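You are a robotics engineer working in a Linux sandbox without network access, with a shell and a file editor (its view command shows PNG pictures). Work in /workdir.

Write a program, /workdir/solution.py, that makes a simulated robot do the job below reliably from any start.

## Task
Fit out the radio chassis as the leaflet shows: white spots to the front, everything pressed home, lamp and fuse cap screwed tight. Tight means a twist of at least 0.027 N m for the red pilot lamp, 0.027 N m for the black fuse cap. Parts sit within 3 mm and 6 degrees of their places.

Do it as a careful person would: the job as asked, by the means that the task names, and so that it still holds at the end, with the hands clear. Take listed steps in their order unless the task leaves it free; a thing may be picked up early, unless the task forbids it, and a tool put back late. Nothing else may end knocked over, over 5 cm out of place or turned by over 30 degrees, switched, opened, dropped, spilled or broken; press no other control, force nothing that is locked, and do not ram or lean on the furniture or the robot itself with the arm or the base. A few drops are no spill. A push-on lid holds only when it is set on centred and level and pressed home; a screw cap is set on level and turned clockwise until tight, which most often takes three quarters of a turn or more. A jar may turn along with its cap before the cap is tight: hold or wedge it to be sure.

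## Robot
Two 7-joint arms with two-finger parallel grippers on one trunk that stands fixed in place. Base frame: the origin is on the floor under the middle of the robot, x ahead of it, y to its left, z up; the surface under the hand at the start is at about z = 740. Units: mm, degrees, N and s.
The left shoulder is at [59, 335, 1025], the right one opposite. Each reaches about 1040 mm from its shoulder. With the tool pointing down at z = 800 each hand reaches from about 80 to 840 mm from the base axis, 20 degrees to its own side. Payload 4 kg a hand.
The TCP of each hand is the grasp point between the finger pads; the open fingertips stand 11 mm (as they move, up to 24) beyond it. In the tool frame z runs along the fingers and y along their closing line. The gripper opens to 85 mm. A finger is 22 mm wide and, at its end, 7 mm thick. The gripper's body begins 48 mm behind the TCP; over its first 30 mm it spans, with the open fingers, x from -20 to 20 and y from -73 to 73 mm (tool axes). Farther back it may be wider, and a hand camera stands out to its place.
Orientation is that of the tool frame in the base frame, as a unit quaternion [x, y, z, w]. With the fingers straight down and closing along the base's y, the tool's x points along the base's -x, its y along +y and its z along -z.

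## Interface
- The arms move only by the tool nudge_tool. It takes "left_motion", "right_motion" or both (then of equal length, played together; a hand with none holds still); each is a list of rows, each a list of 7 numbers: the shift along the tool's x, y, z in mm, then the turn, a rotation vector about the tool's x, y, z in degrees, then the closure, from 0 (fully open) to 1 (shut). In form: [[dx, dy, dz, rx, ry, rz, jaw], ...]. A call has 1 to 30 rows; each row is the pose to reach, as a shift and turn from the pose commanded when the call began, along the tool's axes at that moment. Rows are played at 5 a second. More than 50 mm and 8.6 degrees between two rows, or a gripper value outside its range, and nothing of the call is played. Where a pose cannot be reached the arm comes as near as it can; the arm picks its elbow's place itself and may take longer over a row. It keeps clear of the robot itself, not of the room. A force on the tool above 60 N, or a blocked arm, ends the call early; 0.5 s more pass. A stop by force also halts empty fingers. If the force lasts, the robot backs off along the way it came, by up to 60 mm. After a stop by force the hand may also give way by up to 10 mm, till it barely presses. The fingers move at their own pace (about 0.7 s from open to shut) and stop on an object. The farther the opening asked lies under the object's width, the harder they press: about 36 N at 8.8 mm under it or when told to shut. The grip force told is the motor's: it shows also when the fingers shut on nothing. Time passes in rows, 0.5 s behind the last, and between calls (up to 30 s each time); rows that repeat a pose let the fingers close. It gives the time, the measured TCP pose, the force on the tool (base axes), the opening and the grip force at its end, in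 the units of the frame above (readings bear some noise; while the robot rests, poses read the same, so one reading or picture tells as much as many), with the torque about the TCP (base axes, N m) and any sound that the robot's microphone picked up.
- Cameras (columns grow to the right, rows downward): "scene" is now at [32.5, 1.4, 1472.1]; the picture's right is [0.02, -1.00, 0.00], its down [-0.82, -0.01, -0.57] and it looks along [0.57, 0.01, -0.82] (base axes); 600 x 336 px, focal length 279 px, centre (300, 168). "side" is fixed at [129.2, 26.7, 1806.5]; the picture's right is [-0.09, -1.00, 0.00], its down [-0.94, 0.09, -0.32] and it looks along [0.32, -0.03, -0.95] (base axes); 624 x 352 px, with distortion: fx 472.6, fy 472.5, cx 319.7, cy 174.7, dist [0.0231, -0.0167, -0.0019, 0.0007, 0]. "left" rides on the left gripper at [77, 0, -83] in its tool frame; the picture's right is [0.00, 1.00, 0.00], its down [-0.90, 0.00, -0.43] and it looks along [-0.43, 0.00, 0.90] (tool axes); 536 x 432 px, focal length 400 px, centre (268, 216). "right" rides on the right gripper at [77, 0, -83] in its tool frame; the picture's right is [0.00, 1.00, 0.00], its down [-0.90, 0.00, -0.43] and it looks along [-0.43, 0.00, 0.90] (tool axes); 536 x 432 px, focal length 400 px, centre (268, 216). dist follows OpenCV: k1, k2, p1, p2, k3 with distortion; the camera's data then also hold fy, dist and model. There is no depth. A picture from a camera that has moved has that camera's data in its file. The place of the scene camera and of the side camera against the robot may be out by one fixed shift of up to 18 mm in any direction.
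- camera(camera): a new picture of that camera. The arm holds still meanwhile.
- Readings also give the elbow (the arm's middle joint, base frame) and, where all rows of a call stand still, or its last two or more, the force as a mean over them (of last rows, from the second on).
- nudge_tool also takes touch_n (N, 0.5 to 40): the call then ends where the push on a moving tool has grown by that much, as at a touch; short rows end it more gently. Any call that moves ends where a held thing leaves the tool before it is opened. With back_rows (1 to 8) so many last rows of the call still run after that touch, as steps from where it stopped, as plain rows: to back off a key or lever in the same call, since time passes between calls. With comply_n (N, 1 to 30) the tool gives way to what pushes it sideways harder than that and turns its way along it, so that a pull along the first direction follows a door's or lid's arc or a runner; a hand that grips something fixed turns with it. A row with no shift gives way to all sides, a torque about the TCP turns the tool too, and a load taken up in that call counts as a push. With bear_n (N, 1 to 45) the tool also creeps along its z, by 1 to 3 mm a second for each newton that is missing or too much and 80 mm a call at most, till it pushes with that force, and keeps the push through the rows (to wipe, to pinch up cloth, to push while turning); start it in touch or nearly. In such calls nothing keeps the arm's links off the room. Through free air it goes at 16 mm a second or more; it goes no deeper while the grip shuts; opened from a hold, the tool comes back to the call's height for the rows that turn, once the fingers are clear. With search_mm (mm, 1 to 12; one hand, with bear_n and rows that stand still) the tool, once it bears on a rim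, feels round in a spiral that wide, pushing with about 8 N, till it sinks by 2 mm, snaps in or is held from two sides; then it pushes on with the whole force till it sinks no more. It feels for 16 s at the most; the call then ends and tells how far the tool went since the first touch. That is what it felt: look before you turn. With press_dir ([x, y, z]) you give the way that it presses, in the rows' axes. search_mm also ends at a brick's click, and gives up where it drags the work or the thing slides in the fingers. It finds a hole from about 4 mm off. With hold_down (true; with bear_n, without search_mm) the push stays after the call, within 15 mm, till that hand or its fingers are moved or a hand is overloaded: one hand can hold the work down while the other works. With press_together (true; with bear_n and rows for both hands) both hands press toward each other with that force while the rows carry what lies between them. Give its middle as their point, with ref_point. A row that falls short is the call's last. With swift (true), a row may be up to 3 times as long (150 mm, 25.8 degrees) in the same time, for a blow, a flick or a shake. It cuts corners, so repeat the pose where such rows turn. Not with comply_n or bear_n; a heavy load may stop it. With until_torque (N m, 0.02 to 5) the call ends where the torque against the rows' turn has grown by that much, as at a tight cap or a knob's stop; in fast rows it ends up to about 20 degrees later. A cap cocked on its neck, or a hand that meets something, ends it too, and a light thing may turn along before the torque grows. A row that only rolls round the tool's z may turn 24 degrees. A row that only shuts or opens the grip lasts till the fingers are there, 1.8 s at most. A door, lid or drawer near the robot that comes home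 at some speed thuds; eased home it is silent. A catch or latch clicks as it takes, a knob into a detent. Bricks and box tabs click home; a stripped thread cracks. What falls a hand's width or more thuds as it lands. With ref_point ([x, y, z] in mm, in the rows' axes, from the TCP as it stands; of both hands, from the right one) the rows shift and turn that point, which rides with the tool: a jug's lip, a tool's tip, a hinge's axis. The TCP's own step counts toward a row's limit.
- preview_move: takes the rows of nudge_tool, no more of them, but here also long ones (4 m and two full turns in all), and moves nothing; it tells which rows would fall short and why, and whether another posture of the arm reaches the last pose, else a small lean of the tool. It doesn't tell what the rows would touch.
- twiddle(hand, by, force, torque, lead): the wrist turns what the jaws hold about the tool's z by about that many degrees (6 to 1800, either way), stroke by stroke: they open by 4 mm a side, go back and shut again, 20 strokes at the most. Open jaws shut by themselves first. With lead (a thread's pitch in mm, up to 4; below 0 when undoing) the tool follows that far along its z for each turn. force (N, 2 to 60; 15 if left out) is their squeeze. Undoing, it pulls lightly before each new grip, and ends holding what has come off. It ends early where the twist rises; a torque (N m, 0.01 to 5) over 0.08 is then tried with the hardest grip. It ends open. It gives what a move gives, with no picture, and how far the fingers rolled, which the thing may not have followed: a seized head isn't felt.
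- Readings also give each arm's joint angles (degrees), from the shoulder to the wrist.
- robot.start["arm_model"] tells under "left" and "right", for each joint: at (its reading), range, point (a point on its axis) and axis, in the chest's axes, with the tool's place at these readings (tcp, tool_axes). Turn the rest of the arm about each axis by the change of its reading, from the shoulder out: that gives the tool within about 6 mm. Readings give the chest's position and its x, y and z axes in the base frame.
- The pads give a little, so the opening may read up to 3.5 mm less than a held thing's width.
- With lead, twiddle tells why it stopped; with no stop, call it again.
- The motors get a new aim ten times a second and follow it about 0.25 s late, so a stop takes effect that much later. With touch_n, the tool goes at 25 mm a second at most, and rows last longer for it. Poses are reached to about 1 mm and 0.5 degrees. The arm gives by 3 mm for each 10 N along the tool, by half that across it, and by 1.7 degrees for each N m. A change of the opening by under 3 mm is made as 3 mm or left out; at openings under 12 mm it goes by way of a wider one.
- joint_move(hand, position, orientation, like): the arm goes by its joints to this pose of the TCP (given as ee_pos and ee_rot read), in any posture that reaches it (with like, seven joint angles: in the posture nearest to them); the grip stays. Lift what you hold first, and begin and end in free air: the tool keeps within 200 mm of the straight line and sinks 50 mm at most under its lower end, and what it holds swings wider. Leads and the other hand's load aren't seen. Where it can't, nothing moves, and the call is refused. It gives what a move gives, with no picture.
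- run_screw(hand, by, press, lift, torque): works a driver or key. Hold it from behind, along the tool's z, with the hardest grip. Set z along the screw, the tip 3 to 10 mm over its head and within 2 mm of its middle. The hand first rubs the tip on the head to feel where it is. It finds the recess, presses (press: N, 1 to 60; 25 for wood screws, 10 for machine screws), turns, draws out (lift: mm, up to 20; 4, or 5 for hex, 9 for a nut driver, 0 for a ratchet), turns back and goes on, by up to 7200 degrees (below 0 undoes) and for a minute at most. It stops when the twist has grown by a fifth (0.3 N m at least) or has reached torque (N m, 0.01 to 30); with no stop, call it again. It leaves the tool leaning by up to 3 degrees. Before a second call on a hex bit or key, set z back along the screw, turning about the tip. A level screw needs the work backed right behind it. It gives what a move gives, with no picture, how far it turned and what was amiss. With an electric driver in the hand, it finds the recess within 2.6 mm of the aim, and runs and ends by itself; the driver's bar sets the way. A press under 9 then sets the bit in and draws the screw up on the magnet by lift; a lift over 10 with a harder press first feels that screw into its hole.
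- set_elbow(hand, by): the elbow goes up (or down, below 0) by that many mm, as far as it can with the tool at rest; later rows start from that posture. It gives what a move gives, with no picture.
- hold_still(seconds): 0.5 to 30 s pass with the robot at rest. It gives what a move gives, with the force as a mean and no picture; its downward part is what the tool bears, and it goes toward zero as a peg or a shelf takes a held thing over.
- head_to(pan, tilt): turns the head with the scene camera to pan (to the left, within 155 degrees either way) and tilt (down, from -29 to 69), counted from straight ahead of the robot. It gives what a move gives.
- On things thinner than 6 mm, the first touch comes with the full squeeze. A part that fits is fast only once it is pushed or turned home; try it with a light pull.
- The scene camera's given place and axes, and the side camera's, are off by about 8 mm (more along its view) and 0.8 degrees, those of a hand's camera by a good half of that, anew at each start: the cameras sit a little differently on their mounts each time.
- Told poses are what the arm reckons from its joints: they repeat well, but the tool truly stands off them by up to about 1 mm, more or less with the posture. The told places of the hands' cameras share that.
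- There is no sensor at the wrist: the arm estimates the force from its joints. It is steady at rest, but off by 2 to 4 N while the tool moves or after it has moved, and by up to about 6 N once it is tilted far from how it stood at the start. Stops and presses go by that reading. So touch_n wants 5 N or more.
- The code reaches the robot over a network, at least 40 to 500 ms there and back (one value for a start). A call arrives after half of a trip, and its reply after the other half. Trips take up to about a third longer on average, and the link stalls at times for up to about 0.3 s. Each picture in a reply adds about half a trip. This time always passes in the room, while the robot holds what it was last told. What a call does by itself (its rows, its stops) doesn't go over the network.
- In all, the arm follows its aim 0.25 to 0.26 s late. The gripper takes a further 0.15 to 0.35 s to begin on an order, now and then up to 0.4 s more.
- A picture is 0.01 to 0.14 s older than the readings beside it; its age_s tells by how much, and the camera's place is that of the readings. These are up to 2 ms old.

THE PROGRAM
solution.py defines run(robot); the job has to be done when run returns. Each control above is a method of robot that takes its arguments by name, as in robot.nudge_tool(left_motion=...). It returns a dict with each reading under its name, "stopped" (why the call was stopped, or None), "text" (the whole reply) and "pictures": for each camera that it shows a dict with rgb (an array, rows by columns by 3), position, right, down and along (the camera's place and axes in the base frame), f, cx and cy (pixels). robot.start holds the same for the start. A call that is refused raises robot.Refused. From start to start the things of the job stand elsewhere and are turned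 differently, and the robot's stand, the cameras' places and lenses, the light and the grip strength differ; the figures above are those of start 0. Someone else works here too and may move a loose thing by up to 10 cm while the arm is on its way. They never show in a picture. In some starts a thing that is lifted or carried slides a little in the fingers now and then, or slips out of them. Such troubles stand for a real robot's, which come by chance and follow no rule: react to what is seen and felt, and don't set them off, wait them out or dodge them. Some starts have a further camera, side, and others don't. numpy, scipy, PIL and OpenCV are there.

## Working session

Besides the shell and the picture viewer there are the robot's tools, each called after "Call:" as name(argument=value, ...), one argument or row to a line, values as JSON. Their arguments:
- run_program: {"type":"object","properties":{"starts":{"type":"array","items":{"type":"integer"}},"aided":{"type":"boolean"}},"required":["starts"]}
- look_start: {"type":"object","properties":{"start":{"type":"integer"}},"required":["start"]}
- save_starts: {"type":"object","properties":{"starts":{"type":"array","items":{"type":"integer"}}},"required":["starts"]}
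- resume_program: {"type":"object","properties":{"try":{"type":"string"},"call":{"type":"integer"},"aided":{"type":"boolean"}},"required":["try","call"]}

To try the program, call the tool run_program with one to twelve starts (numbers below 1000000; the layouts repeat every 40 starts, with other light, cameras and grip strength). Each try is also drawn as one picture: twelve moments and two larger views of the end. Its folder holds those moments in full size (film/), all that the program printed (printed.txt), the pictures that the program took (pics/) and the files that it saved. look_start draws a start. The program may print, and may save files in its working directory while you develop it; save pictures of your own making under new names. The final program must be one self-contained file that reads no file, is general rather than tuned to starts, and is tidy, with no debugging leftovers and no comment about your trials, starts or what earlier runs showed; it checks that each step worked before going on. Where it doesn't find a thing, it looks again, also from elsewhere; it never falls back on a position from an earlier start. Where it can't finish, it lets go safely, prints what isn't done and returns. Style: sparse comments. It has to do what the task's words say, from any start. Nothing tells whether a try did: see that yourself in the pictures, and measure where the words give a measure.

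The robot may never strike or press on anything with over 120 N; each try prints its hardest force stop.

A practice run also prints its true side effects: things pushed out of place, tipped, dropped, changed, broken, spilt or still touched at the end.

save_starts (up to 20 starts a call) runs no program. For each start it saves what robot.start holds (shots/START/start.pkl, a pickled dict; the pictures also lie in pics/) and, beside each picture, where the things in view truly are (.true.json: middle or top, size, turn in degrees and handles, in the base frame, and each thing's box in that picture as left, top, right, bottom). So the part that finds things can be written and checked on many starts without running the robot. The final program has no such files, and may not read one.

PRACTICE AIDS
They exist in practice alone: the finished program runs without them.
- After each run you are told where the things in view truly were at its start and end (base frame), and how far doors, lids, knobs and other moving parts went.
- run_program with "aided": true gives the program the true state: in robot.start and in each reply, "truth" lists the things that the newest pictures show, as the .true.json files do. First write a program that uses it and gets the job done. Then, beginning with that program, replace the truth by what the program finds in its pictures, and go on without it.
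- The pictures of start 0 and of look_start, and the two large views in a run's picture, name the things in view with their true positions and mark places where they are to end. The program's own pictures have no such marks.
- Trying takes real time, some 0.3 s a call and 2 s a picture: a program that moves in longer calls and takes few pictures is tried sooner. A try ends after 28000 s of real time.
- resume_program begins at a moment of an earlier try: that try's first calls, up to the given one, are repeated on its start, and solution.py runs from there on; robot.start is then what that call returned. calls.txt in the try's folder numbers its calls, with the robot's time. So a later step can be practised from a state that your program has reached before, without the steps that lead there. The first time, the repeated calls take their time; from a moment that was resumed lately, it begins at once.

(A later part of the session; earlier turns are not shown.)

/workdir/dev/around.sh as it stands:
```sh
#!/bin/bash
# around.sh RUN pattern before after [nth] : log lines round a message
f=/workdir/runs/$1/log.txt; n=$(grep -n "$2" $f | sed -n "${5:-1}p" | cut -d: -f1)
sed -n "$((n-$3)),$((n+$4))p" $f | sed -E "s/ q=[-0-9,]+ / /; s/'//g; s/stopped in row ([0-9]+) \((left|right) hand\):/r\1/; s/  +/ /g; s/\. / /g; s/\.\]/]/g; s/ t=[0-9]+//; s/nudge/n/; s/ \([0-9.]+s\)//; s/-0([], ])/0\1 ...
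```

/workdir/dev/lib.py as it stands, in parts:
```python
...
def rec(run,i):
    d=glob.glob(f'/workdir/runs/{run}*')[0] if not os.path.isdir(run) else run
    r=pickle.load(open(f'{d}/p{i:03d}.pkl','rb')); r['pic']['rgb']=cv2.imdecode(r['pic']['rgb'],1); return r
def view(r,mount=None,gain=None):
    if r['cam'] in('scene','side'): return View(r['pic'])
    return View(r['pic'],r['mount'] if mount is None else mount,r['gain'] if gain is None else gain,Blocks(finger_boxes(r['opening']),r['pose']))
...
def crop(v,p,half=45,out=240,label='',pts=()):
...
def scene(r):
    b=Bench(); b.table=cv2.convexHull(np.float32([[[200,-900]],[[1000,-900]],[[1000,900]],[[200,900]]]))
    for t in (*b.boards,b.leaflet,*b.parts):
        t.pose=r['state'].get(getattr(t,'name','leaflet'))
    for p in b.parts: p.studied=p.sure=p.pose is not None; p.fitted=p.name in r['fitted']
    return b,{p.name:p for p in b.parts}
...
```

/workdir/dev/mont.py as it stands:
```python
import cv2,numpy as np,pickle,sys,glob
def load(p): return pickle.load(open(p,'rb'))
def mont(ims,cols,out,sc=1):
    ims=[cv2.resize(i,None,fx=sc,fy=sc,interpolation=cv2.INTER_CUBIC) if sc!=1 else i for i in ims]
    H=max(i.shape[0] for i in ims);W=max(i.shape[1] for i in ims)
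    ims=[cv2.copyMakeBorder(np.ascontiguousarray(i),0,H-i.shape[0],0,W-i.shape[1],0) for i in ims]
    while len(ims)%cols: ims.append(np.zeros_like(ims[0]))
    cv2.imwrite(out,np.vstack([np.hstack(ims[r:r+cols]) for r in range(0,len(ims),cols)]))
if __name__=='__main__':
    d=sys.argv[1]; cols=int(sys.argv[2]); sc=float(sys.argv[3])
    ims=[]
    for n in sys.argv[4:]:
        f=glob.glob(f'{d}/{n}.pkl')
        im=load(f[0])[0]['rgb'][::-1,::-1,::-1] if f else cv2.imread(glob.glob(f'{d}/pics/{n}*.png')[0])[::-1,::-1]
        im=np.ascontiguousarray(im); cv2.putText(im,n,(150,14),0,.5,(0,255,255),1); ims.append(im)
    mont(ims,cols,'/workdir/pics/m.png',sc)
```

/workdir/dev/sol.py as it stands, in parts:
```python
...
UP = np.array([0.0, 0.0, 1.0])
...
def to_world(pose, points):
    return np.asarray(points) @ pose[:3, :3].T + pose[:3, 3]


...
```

View /workdir/pics/m.png

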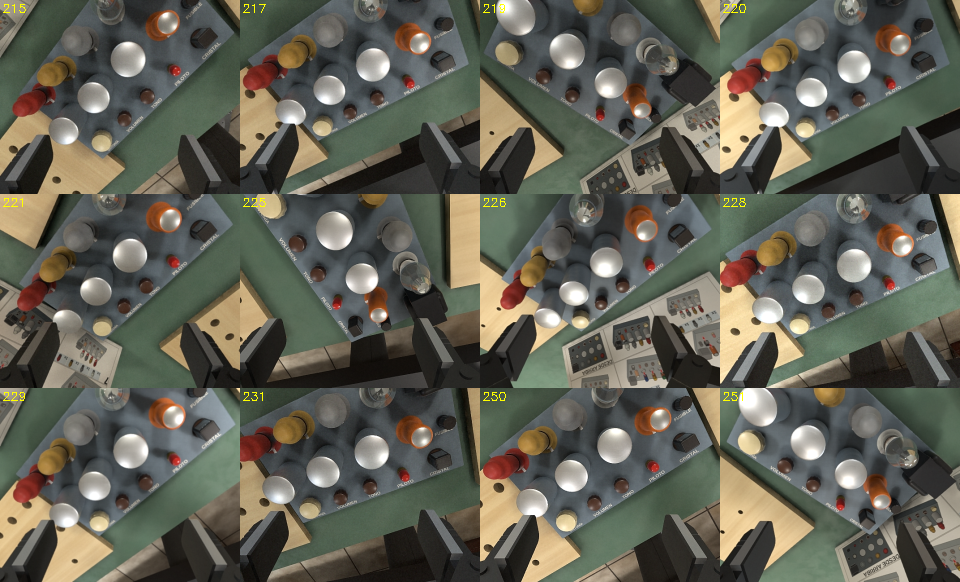

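```bash
cd /workdir; f() { sed -E "s/ q=[-0-9,]+ / /; s/'//g; s/stopped in row ([0-9]+) \((left|right) hand\):/r\1/; s/  +/ /g; s/\. / /g; s/\.\]/]/g; s/ t=[0-9]+//; s/nudge/n/; s/ \([0-9.]+s\)//; s/-0([], ])/0\1/g" | cut -c1-140; }; dev/around.sh 019_start225 "not in its socket" 22 0 | grep -v PIC; grep -A110 "not in its socket" runs/019_start225/log.txt | grep "recognise\|plan\|!!\|snap" | f | sed -n '2,3p;9,20p'; echo == 220; grep -n "grey valve" runs/019_start220/log.txt | cut -d: -f2- | f | sed -n '2,22p' | grep -v "n=1"; grep -A125 "PIC85" runs/019_start220/log.txt | grep "touch_n': 8" | sed -E 's/.*p=([^ ]+) .*/\1/' | tr '\n' ' '
```

```text
#522 r n1 p=615.0,-138.3,869.4 a=-7,2,74 w=31.6 F=0,-3,0 
#523 r n16 {touch_n: 13} p=615.3,-137.8,864.1 a=-7,2,74 w=31.6 F=0,-3,0 r12 TOUCH 
#524 r n2 {bear_n: 15, search_mm: 3} p=615.7,-134.0,863.6 a=-7,2,73 w=31.6 F=-3,-1,8 [[0.5, 3.8, -0.5]]
#525 r n1 p=615.8,-135.5,877.3 a=-7,2,74 w=31.6 F=1,-2,0 
#526 r n2 p=613.9,-140.3,882.5 a=-7,2,78 w=31.6 F=0,-2,-1 
 spot gold valve None
 load gold valve foot moved [0 0 0] turned [0 0 0] err=[-0.1 0.5 -1 ] tilt=0/1 yaw=-162/-148.0
 board chassis [ 0.3 -0.4] 0.03 support=0.85 n=116
#528 r n1 p=613.8,-138.9,882.7 a=-7,2,78 w=31.6 F=0,-2,-2 
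#529 r n1 {touch_n: 9} p=614.4,-139.5,869.3 a=-7,2,78 w=31.6 F=-1,-2,0 
#530 r n1 p=613.1,-139.7,869.0 a=-7,2,78 w=31.6 F=-1,-2,-1 
#531 r n16 {touch_n: 13} p=613.7,-139.2,863.5 a=-7,2,78 w=31.6 F=2,-2,0 r11 TOUCH 
#532 r n2 {bear_n: 15, search_mm: 3} p=616.0,-144.0,858.7 a=-8,2,78 w=31.3 F=3,-1,6 [[2.7, -4.6, -4.7]]
#533 r n14 p=615.7,-142.8,857.9 a=-7,1,78 w=31.3 F=3,-5,41 
#534 r n18 p=615.8,-142.9,853.6 a=-7,2,78 w=31.3 F=4,-5,37 
#535 r n1 p=615.4,-142.7,853.7 a=-7,2,78 w=31.3 F=3,-1,6 
#536 r n1 p=615.1,-142.9,853.6 a=-7,2,78 w=45.0 F=1,-2,-1 
#537 r n3 p=614.9,-143.4,898.9 a=-7,2,79 w=45.0 F=2,-4,1 
#538 r n1 p=610.8,-148.1,921.1 a=-7,2,78 w=45.0 F=0,-2,0 
#539 r n1 p=610.9,-148.2,921.4 a=-7,2,78 w=0.0 F=0,-2,1 
#540 r n11 {touch_n: 8} p=611.4,-147.5,914.1 a=-7,2,78 w=0.0 F=0,-2,1 r6 TOUCH 
!! gold valve: it is not in its socket
 recognise gold valve n=3 merit=0.43 at=[ 616 -144 795] lean=1 err=[0.6 0.4 1.6] tilt=1/0 yaw=-166/-148.0
 recognise gold valve n=1 merit=0.78 at=[ 616 -144 795] lean=1 err=[0.8 0.2 1.6] tilt=1/0 yaw=-162/-148.0
!! gold valve: its white spot is not to be seen
 recognise gold valve n=3 merit=0.39 at=[ 616 -144 795] lean=1 err=[0.7 0.5 1.6] tilt=1/0 yaw=-8/-148.0
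 recognise gold valve n=1 merit=0.70 at=[ 616 -144 795] lean=1 err=[0.8 0.5 1.5] tilt=1/0 yaw=-162/-148.0
 recognise gold valve n=1 merit=0.70 at=[ 615 -144 797] lean=2 err=[0.5 0.9 3 ] tilt=2/0 yaw=-171/-148.0
 plan gold valve FIT right cost=16 w=33/45 tips=[0 0 56] from [ 616 -142 876][ -1 1 146] to [ 614 -140 860][ 0 0 134]
 recognise gold valve n=1 merit=0.60 at=[ 615 -143 794] lean=0 err=[0.5 0.7 0.5] tilt=0/0 yaw=-1/-148.0
#596 r n13 p=614.4,-139.5,859.4 a=-1,1,131 w=32.5 F=0,-3,27 snap 
 recognise red valve n=1 merit=0.96 at=[581 245 746] lean=0 err=[0.1 0 0.7] tilt=0/0 yaw=7/-85.0
 plan red valve FIT left cost=79 w=33/40 tips=[-1 2 56] from [578 244 825][ 5 -14 -160] to [ 671 -122 860][-13 -7 119]
 recognise red valve n=1 merit=0.92 at=[581 245 746] lean=0 err=[ 0.2 -0.2 0.5] tilt=0/0 yaw=-2/-85.0
== 220
 recognise grey valve n=2 merit=1.03 at=[353 503 754] lean=86 T?
 plan grey valve STAND left cost=125 w=38/50 tips=[0 -6 62] from [424 540 767][-22 43 27] to [486 360 826][37 -1 89]
 load grey valve foot moved [ -8.4 0 -10.4] turned [ 0.1 -10.9 0.1] T?
 load grey valve foot moved [0 0 0] turned [0 0 0] T?
!! grey valve: it did not go all the way down
 load grey valve foot moved [0 0 0] turned [0 0 0] T?
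 recognise grey valve n=3 merit=0.67 at=[353 500 753] lean=86 T?
 recognise grey valve n=2 merit=0.92 at=[353 500 753] lean=86 T?
 plan grey valve STAND left cost=129 w=38/50 tips=[0 -6 62] from [422 539 767][-24 42 29] to [488 315 826][-37 1 -91]
!! grey valve: it is not where it was
 recognise grey valve n=3 merit=0.55 at=[353 500 754] lean=86 T?
 recognise grey valve n=2 merit=0.81 at=[353 500 754] lean=86 T?
 plan grey valve STAND left cost=149 w=38/50 tips=[0 -8 64] from [420 537 769][ -16 30 -151] to [401 294 824][ 50 17 -71]
 load grey valve foot moved [0 0 0] turned [0 0 0] T?
 spot grey valve None
 spot grey valve None
485.8,357.0,832.3 485.7,359.8,833.4 484.4,356.3,832.3 487.3,358.2,833.7 484.2,358.0,832.2 486.4,356.3,831.8 484.0,356.7,832.1 486.8,359.4,833.7 484.1,359.3,833.5 486.7,355.3,833.4 483.7,355.4,832.0 485.0,361.1,833.8 485.1,353.6,832.0 488.7,357.7,834.1 482.8,357.0,831.9 489.1,359.3,833.7 483.2,358.9,832.1 488.4,355.9,833.6 482.5,356.0,832.2 487.0,362.5,834.0 484.0,361.4,833.9 486.3,353.5,832.2 484.6,353.6,832.2 485.7,362.6,834.1 485.3,352.1,832.2 488.7,361.3,833.5 482.8,361.2,833.7 488.0,354.6,833.7 482.7,354.2,832.0 416.6,537.5,768.0 
```

```bash
cd /workdir; f() { sed -E "s/ q=[-0-9,]+ / /; s/'//g; s/  +/ /g; s/\. / /g; s/\.\]/]/g; s/ \([0-9.]+s\)//; s/-0([], ])/0\1/g" | cut -c1-140; }; grep -B90 "not in its socket" runs/019_start225/log.txt | grep "gold valve\|PIC" | f | tail -28 | head -16; echo; for r in runs/01[89]_*; do awk -v r=${r##*start} '/ spot .* None/{s=$2} / load /{if(s!="" && prev ~ / spot .* None/) c[s]++; } {prev=$0} END{for(k in c) printf "%s:%s%d ", r, k, c[k]}' $r/log.txt; done; sed -n '/^def find_spot/,$p' src/d_find.py
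```

```text
#473 PIC82 left
 recognise gold valve n=2 merit=1.26 at=[660 447 757] lean=91 err=[ 0.3 -0.7 0.1] tilt=91/89 yaw=-76/103.0
 plan gold valve STAND left cost=214 w=29/41 tips=[ 0 -5 22] from [625 438 770][ 9 -37 14] to [487 224 783][ 49 -18 -110]
#475 PIC83 left
 recognise gold valve n=1 merit=1.18 at=[660 447 757] lean=91 err=[-0.3 -1 0.1] tilt=91/89 yaw=-76/103.0
#481 PIC84 left
 load gold valve foot moved [0 0 0] turned [0 0 0] err=[ 0.8 -2.3 0.1] tilt=0/3 yaw=160/-64.0
#493 PIC85 left
 recognise gold valve n=1 merit=0.93 at=[492 236 746] lean=0 err=[ 0.2 -0.6 0.6] tilt=0/0 yaw=160/-65.0
 spot gold valve 134.1
 plan gold valve FIT right cost=32 w=33/45 tips=[ 1 2 50] from [491 236 819][ -1 -7 174] to [ 614 -140 854][-7 2 74]
#497 PIC86 right
 recognise gold valve n=1 merit=0.90 at=[491 237 746] lean=0 err=[-0.6 0 0.6] tilt=0/0 yaw=-66/-65.0
 spot gold valve -1.0
#503 PIC87 right
 spot gold valve None

201:gold1 201:clear1 208:gold1 208:grey1 214:green1 219:clear1 221:yellow1 225:gold4 225:grey1 225:clear1 226:red1 226:grey1 250:grey1 251:gold1 def find_spot(part, pose, view, solids, within=180):
    """The turn about the part's axis that brings the pose in line with the white spot, or None."""
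    sites = [(np.array([0, -part.shape.radius_at(24.7) - 0.85, 24.7]), 5 * UP, np.array([0, -1, 0]))]
    if "copper" in part.shape.materials:
        sites.append((np.array([0, -8.5, part.shape.height + 0.95]), np.array([0, 3.5, 0]), UP))
    poses = np.array([pose @ rz(turn) for turn in SPOT_TURNS])
    across = np.array([2.5, 0, 0])
    steps = (-0.55, 0, 0.55)
    patches = [[(a, b) for b in steps] for a in (*steps, -1.9, 1.9)] + [[(a, b) for a in steps] for b in (-1.7, 1.7)]
    whiteness = 2 * np.log(view.smooth.min(-1) + 20) - np.log(view.smooth.max(-1) + 20)
    score = np.zeros(len(poses))
    for centre, along, normal in sites:
        local = centre + np.reshape(patches, (-1, 2)) @ [across, along]
        points = local @ poses[:, :3, :3].transpose(0, 2, 1) + poses[:, None, :3, 3]
        pixels, toward = view.project(points), unit(view.eye - points[:, 4, None])
        values = view.sample(whiteness, pixels).reshape(len(poses), -1, 3).mean(-1)
        size = np.linalg.norm(pixels[:, [1, 3]] - pixels[:, [7, 5]], axis=-1).min(1)
        rays = to_local(pose, points[:, 4, None] + toward * np.arange(12, 70, 8)[:, None])
        shown = view.sees(points[:, 10::3], solids).all(-1) & (part.shape.distance(rays).min(1) > 1) & (size > 2)
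        shown &= (toward[:, 0] * (poses[:, :3, :3] @ normal)).sum(-1) > 0.1
        contrast = values[:, :3].mean(1) - (values[:, 3:5].mean(1) + values[:, 5:].mean(1)) / 2
        framed = values[:, :3].mean(1) - np.maximum(values[:, 3:5].max(1), values[:, 5:].mean(1))
        best = np.argmax(framed * shown * (abs(wrap(SPOT_TURNS)) <= within))
        if framed[best] > 0.15 + within / 900 and np.take(shown, best + np.arange(-3, 4), mode="wrap").all():
            near = abs(wrap(SPOT_TURNS - SPOT_TURNS[best])) < 25
            score += np.maximum(contrast - 0.6 * contrast[best], 0) * near
    if not score.any():
        return None
    offsets = wrap(SPOT_TURNS - SPOT_TURNS[score.argmax()])
    return wrap(SPOT_TURNS[score.argmax()] + np.average(offsets, weights=score * (abs(offsets) < 25)))
```

```bash
cd /workdir; grep -A75 "#503 PIC87" runs/019_start225/log.txt | grep "load gold\|spot gold\|search_mm" | sed -E "s/ q=[-0-9,]+ / /; s/  +/ /g; s/\{.*\}//; s/foot moved//" | cut -c1-120 | head -15; cd dev; python3 - <<'EOF'
from lib import *
I=[]
for i in (86,87,88,91):
    r=rec('019_start225',i); b,P=scene(r); p=P['gold valve']; I.append(crop(view(r),to_world(p.pose,35*UP),45,230,str(i)))
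mont(I,4,'/workdir/pics/m.png',1)
EOF
```

```text
 spot gold valve None
 load gold valve  [0. 0. 0.] turned [0. 0. 0.] err=[ 0.3 0.4 -0.2] tilt=0/1 yaw=-166/-159.0
#508 t=1062 r nudge2  p=614.3,-138.8,864.2 a=-7,3,71 w=31.9 F=-1,-3,8 [[0.1, 0.6, -0.7]]
 spot gold valve None
 load gold valve  [0. 0. 0.] turned [0. 0. 0.] err=[ 0.8 0.7 -0.7] tilt=0/1 yaw=-166/-154.0
#516 t=1088 r nudge2  p=613.7,-143.0,863.6 a=-6,2,74 w=31.6 F=-2,2,7 [[0.6, -1.2, -0.3]]
 spot gold valve None
 load gold valve  [0. 0. 0.] turned [0. 0. 0.] err=[-0.1 -0.1 -1.3] tilt=0/3 yaw=-166/-152.0
#524 t=1113 r nudge2  p=615.7,-134.0,863.6 a=-7,2,73 w=31.6 F=-3,-1,8 [[0.5, 3.8, -0.5]]
 spot gold valve None
 load gold valve  [0. 0. 0.] turned [0. 0. 0.] err=[-0.1 0.5 -1. ] tilt=0/1 yaw=-162/-148.0
#532 t=1139 r nudge2  p=616.0,-144.0,858.7 a=-8,2,78 w=31.3 F=3,-1,6 [[2.7, -4.6, -4.7]]
 spot gold valve None
 spot gold valve None
 spot gold valve None
```

View /workdir/pics/m.png

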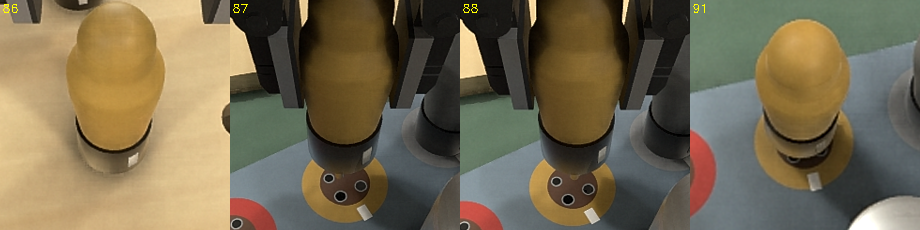

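```bash
cd /workdir && ls && ls src dev bak && wc -l src/*.py && cat dev/build.sh
```

```text
__pycache__
all_truth.txt
bak
dev
pics
runs
shots
solution.py
src
start0
tools_list.py
bak:
src_01
src_02
src_03
src_04
src_05
src_06
src_07

dev:
aim.pkl
around.sh
ba.py
base.py
boards.pkl
build.sh
cal0.pkl
collect.py
e20.py
e21.py
e22.py
e23.py
e24.py
e25.py
ed.py
ends.py
geo.py
held.py
ins.py
lg.sh
lib.py
log.py
meas.py
mk_spot.py
mock.py
mont.py
pp.sh
screws.py
show.py
sol.py
spots.pkl
stands.py
t18.py
t_aim.py
t_boards.py
t_cal.py
t_col.py
t_comp.py
t_conf.py
t_cross.py
t_find.py
t_flip.py
t_grey.py
t_grey2.py
t_insp.py
t_leaf.py
t_load.py
t_load0.py
t_load2.py
t_plan.py
t_reach.py
t_spot.py
t_survey.py
t_top.py
tmp.py
top.png
unwrap.py
zoomheld.py

src:
a_model.py
b_arm.py
c_view.py
d_find.py
e_bench.py
f_plan.py
g_scout.py
h_fit.py
   426 src/a_model.py
   185 src/b_arm.py
   260 src/c_view.py
   138 src/d_find.py
   223 src/e_bench.py
   218 src/f_plan.py
   258 src/g_scout.py
   306 src/h_fit.py
  2014 total
#!/bin/bash
cd /workdir; cat src/*.py > dev/sol.py; cp dev/sol.py solution.py
for h in "$@"; do cat dev/$h.py >> solution.py; done
python3 -c "import runpy; runpy.run_path('solution.py')" && echo built
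```

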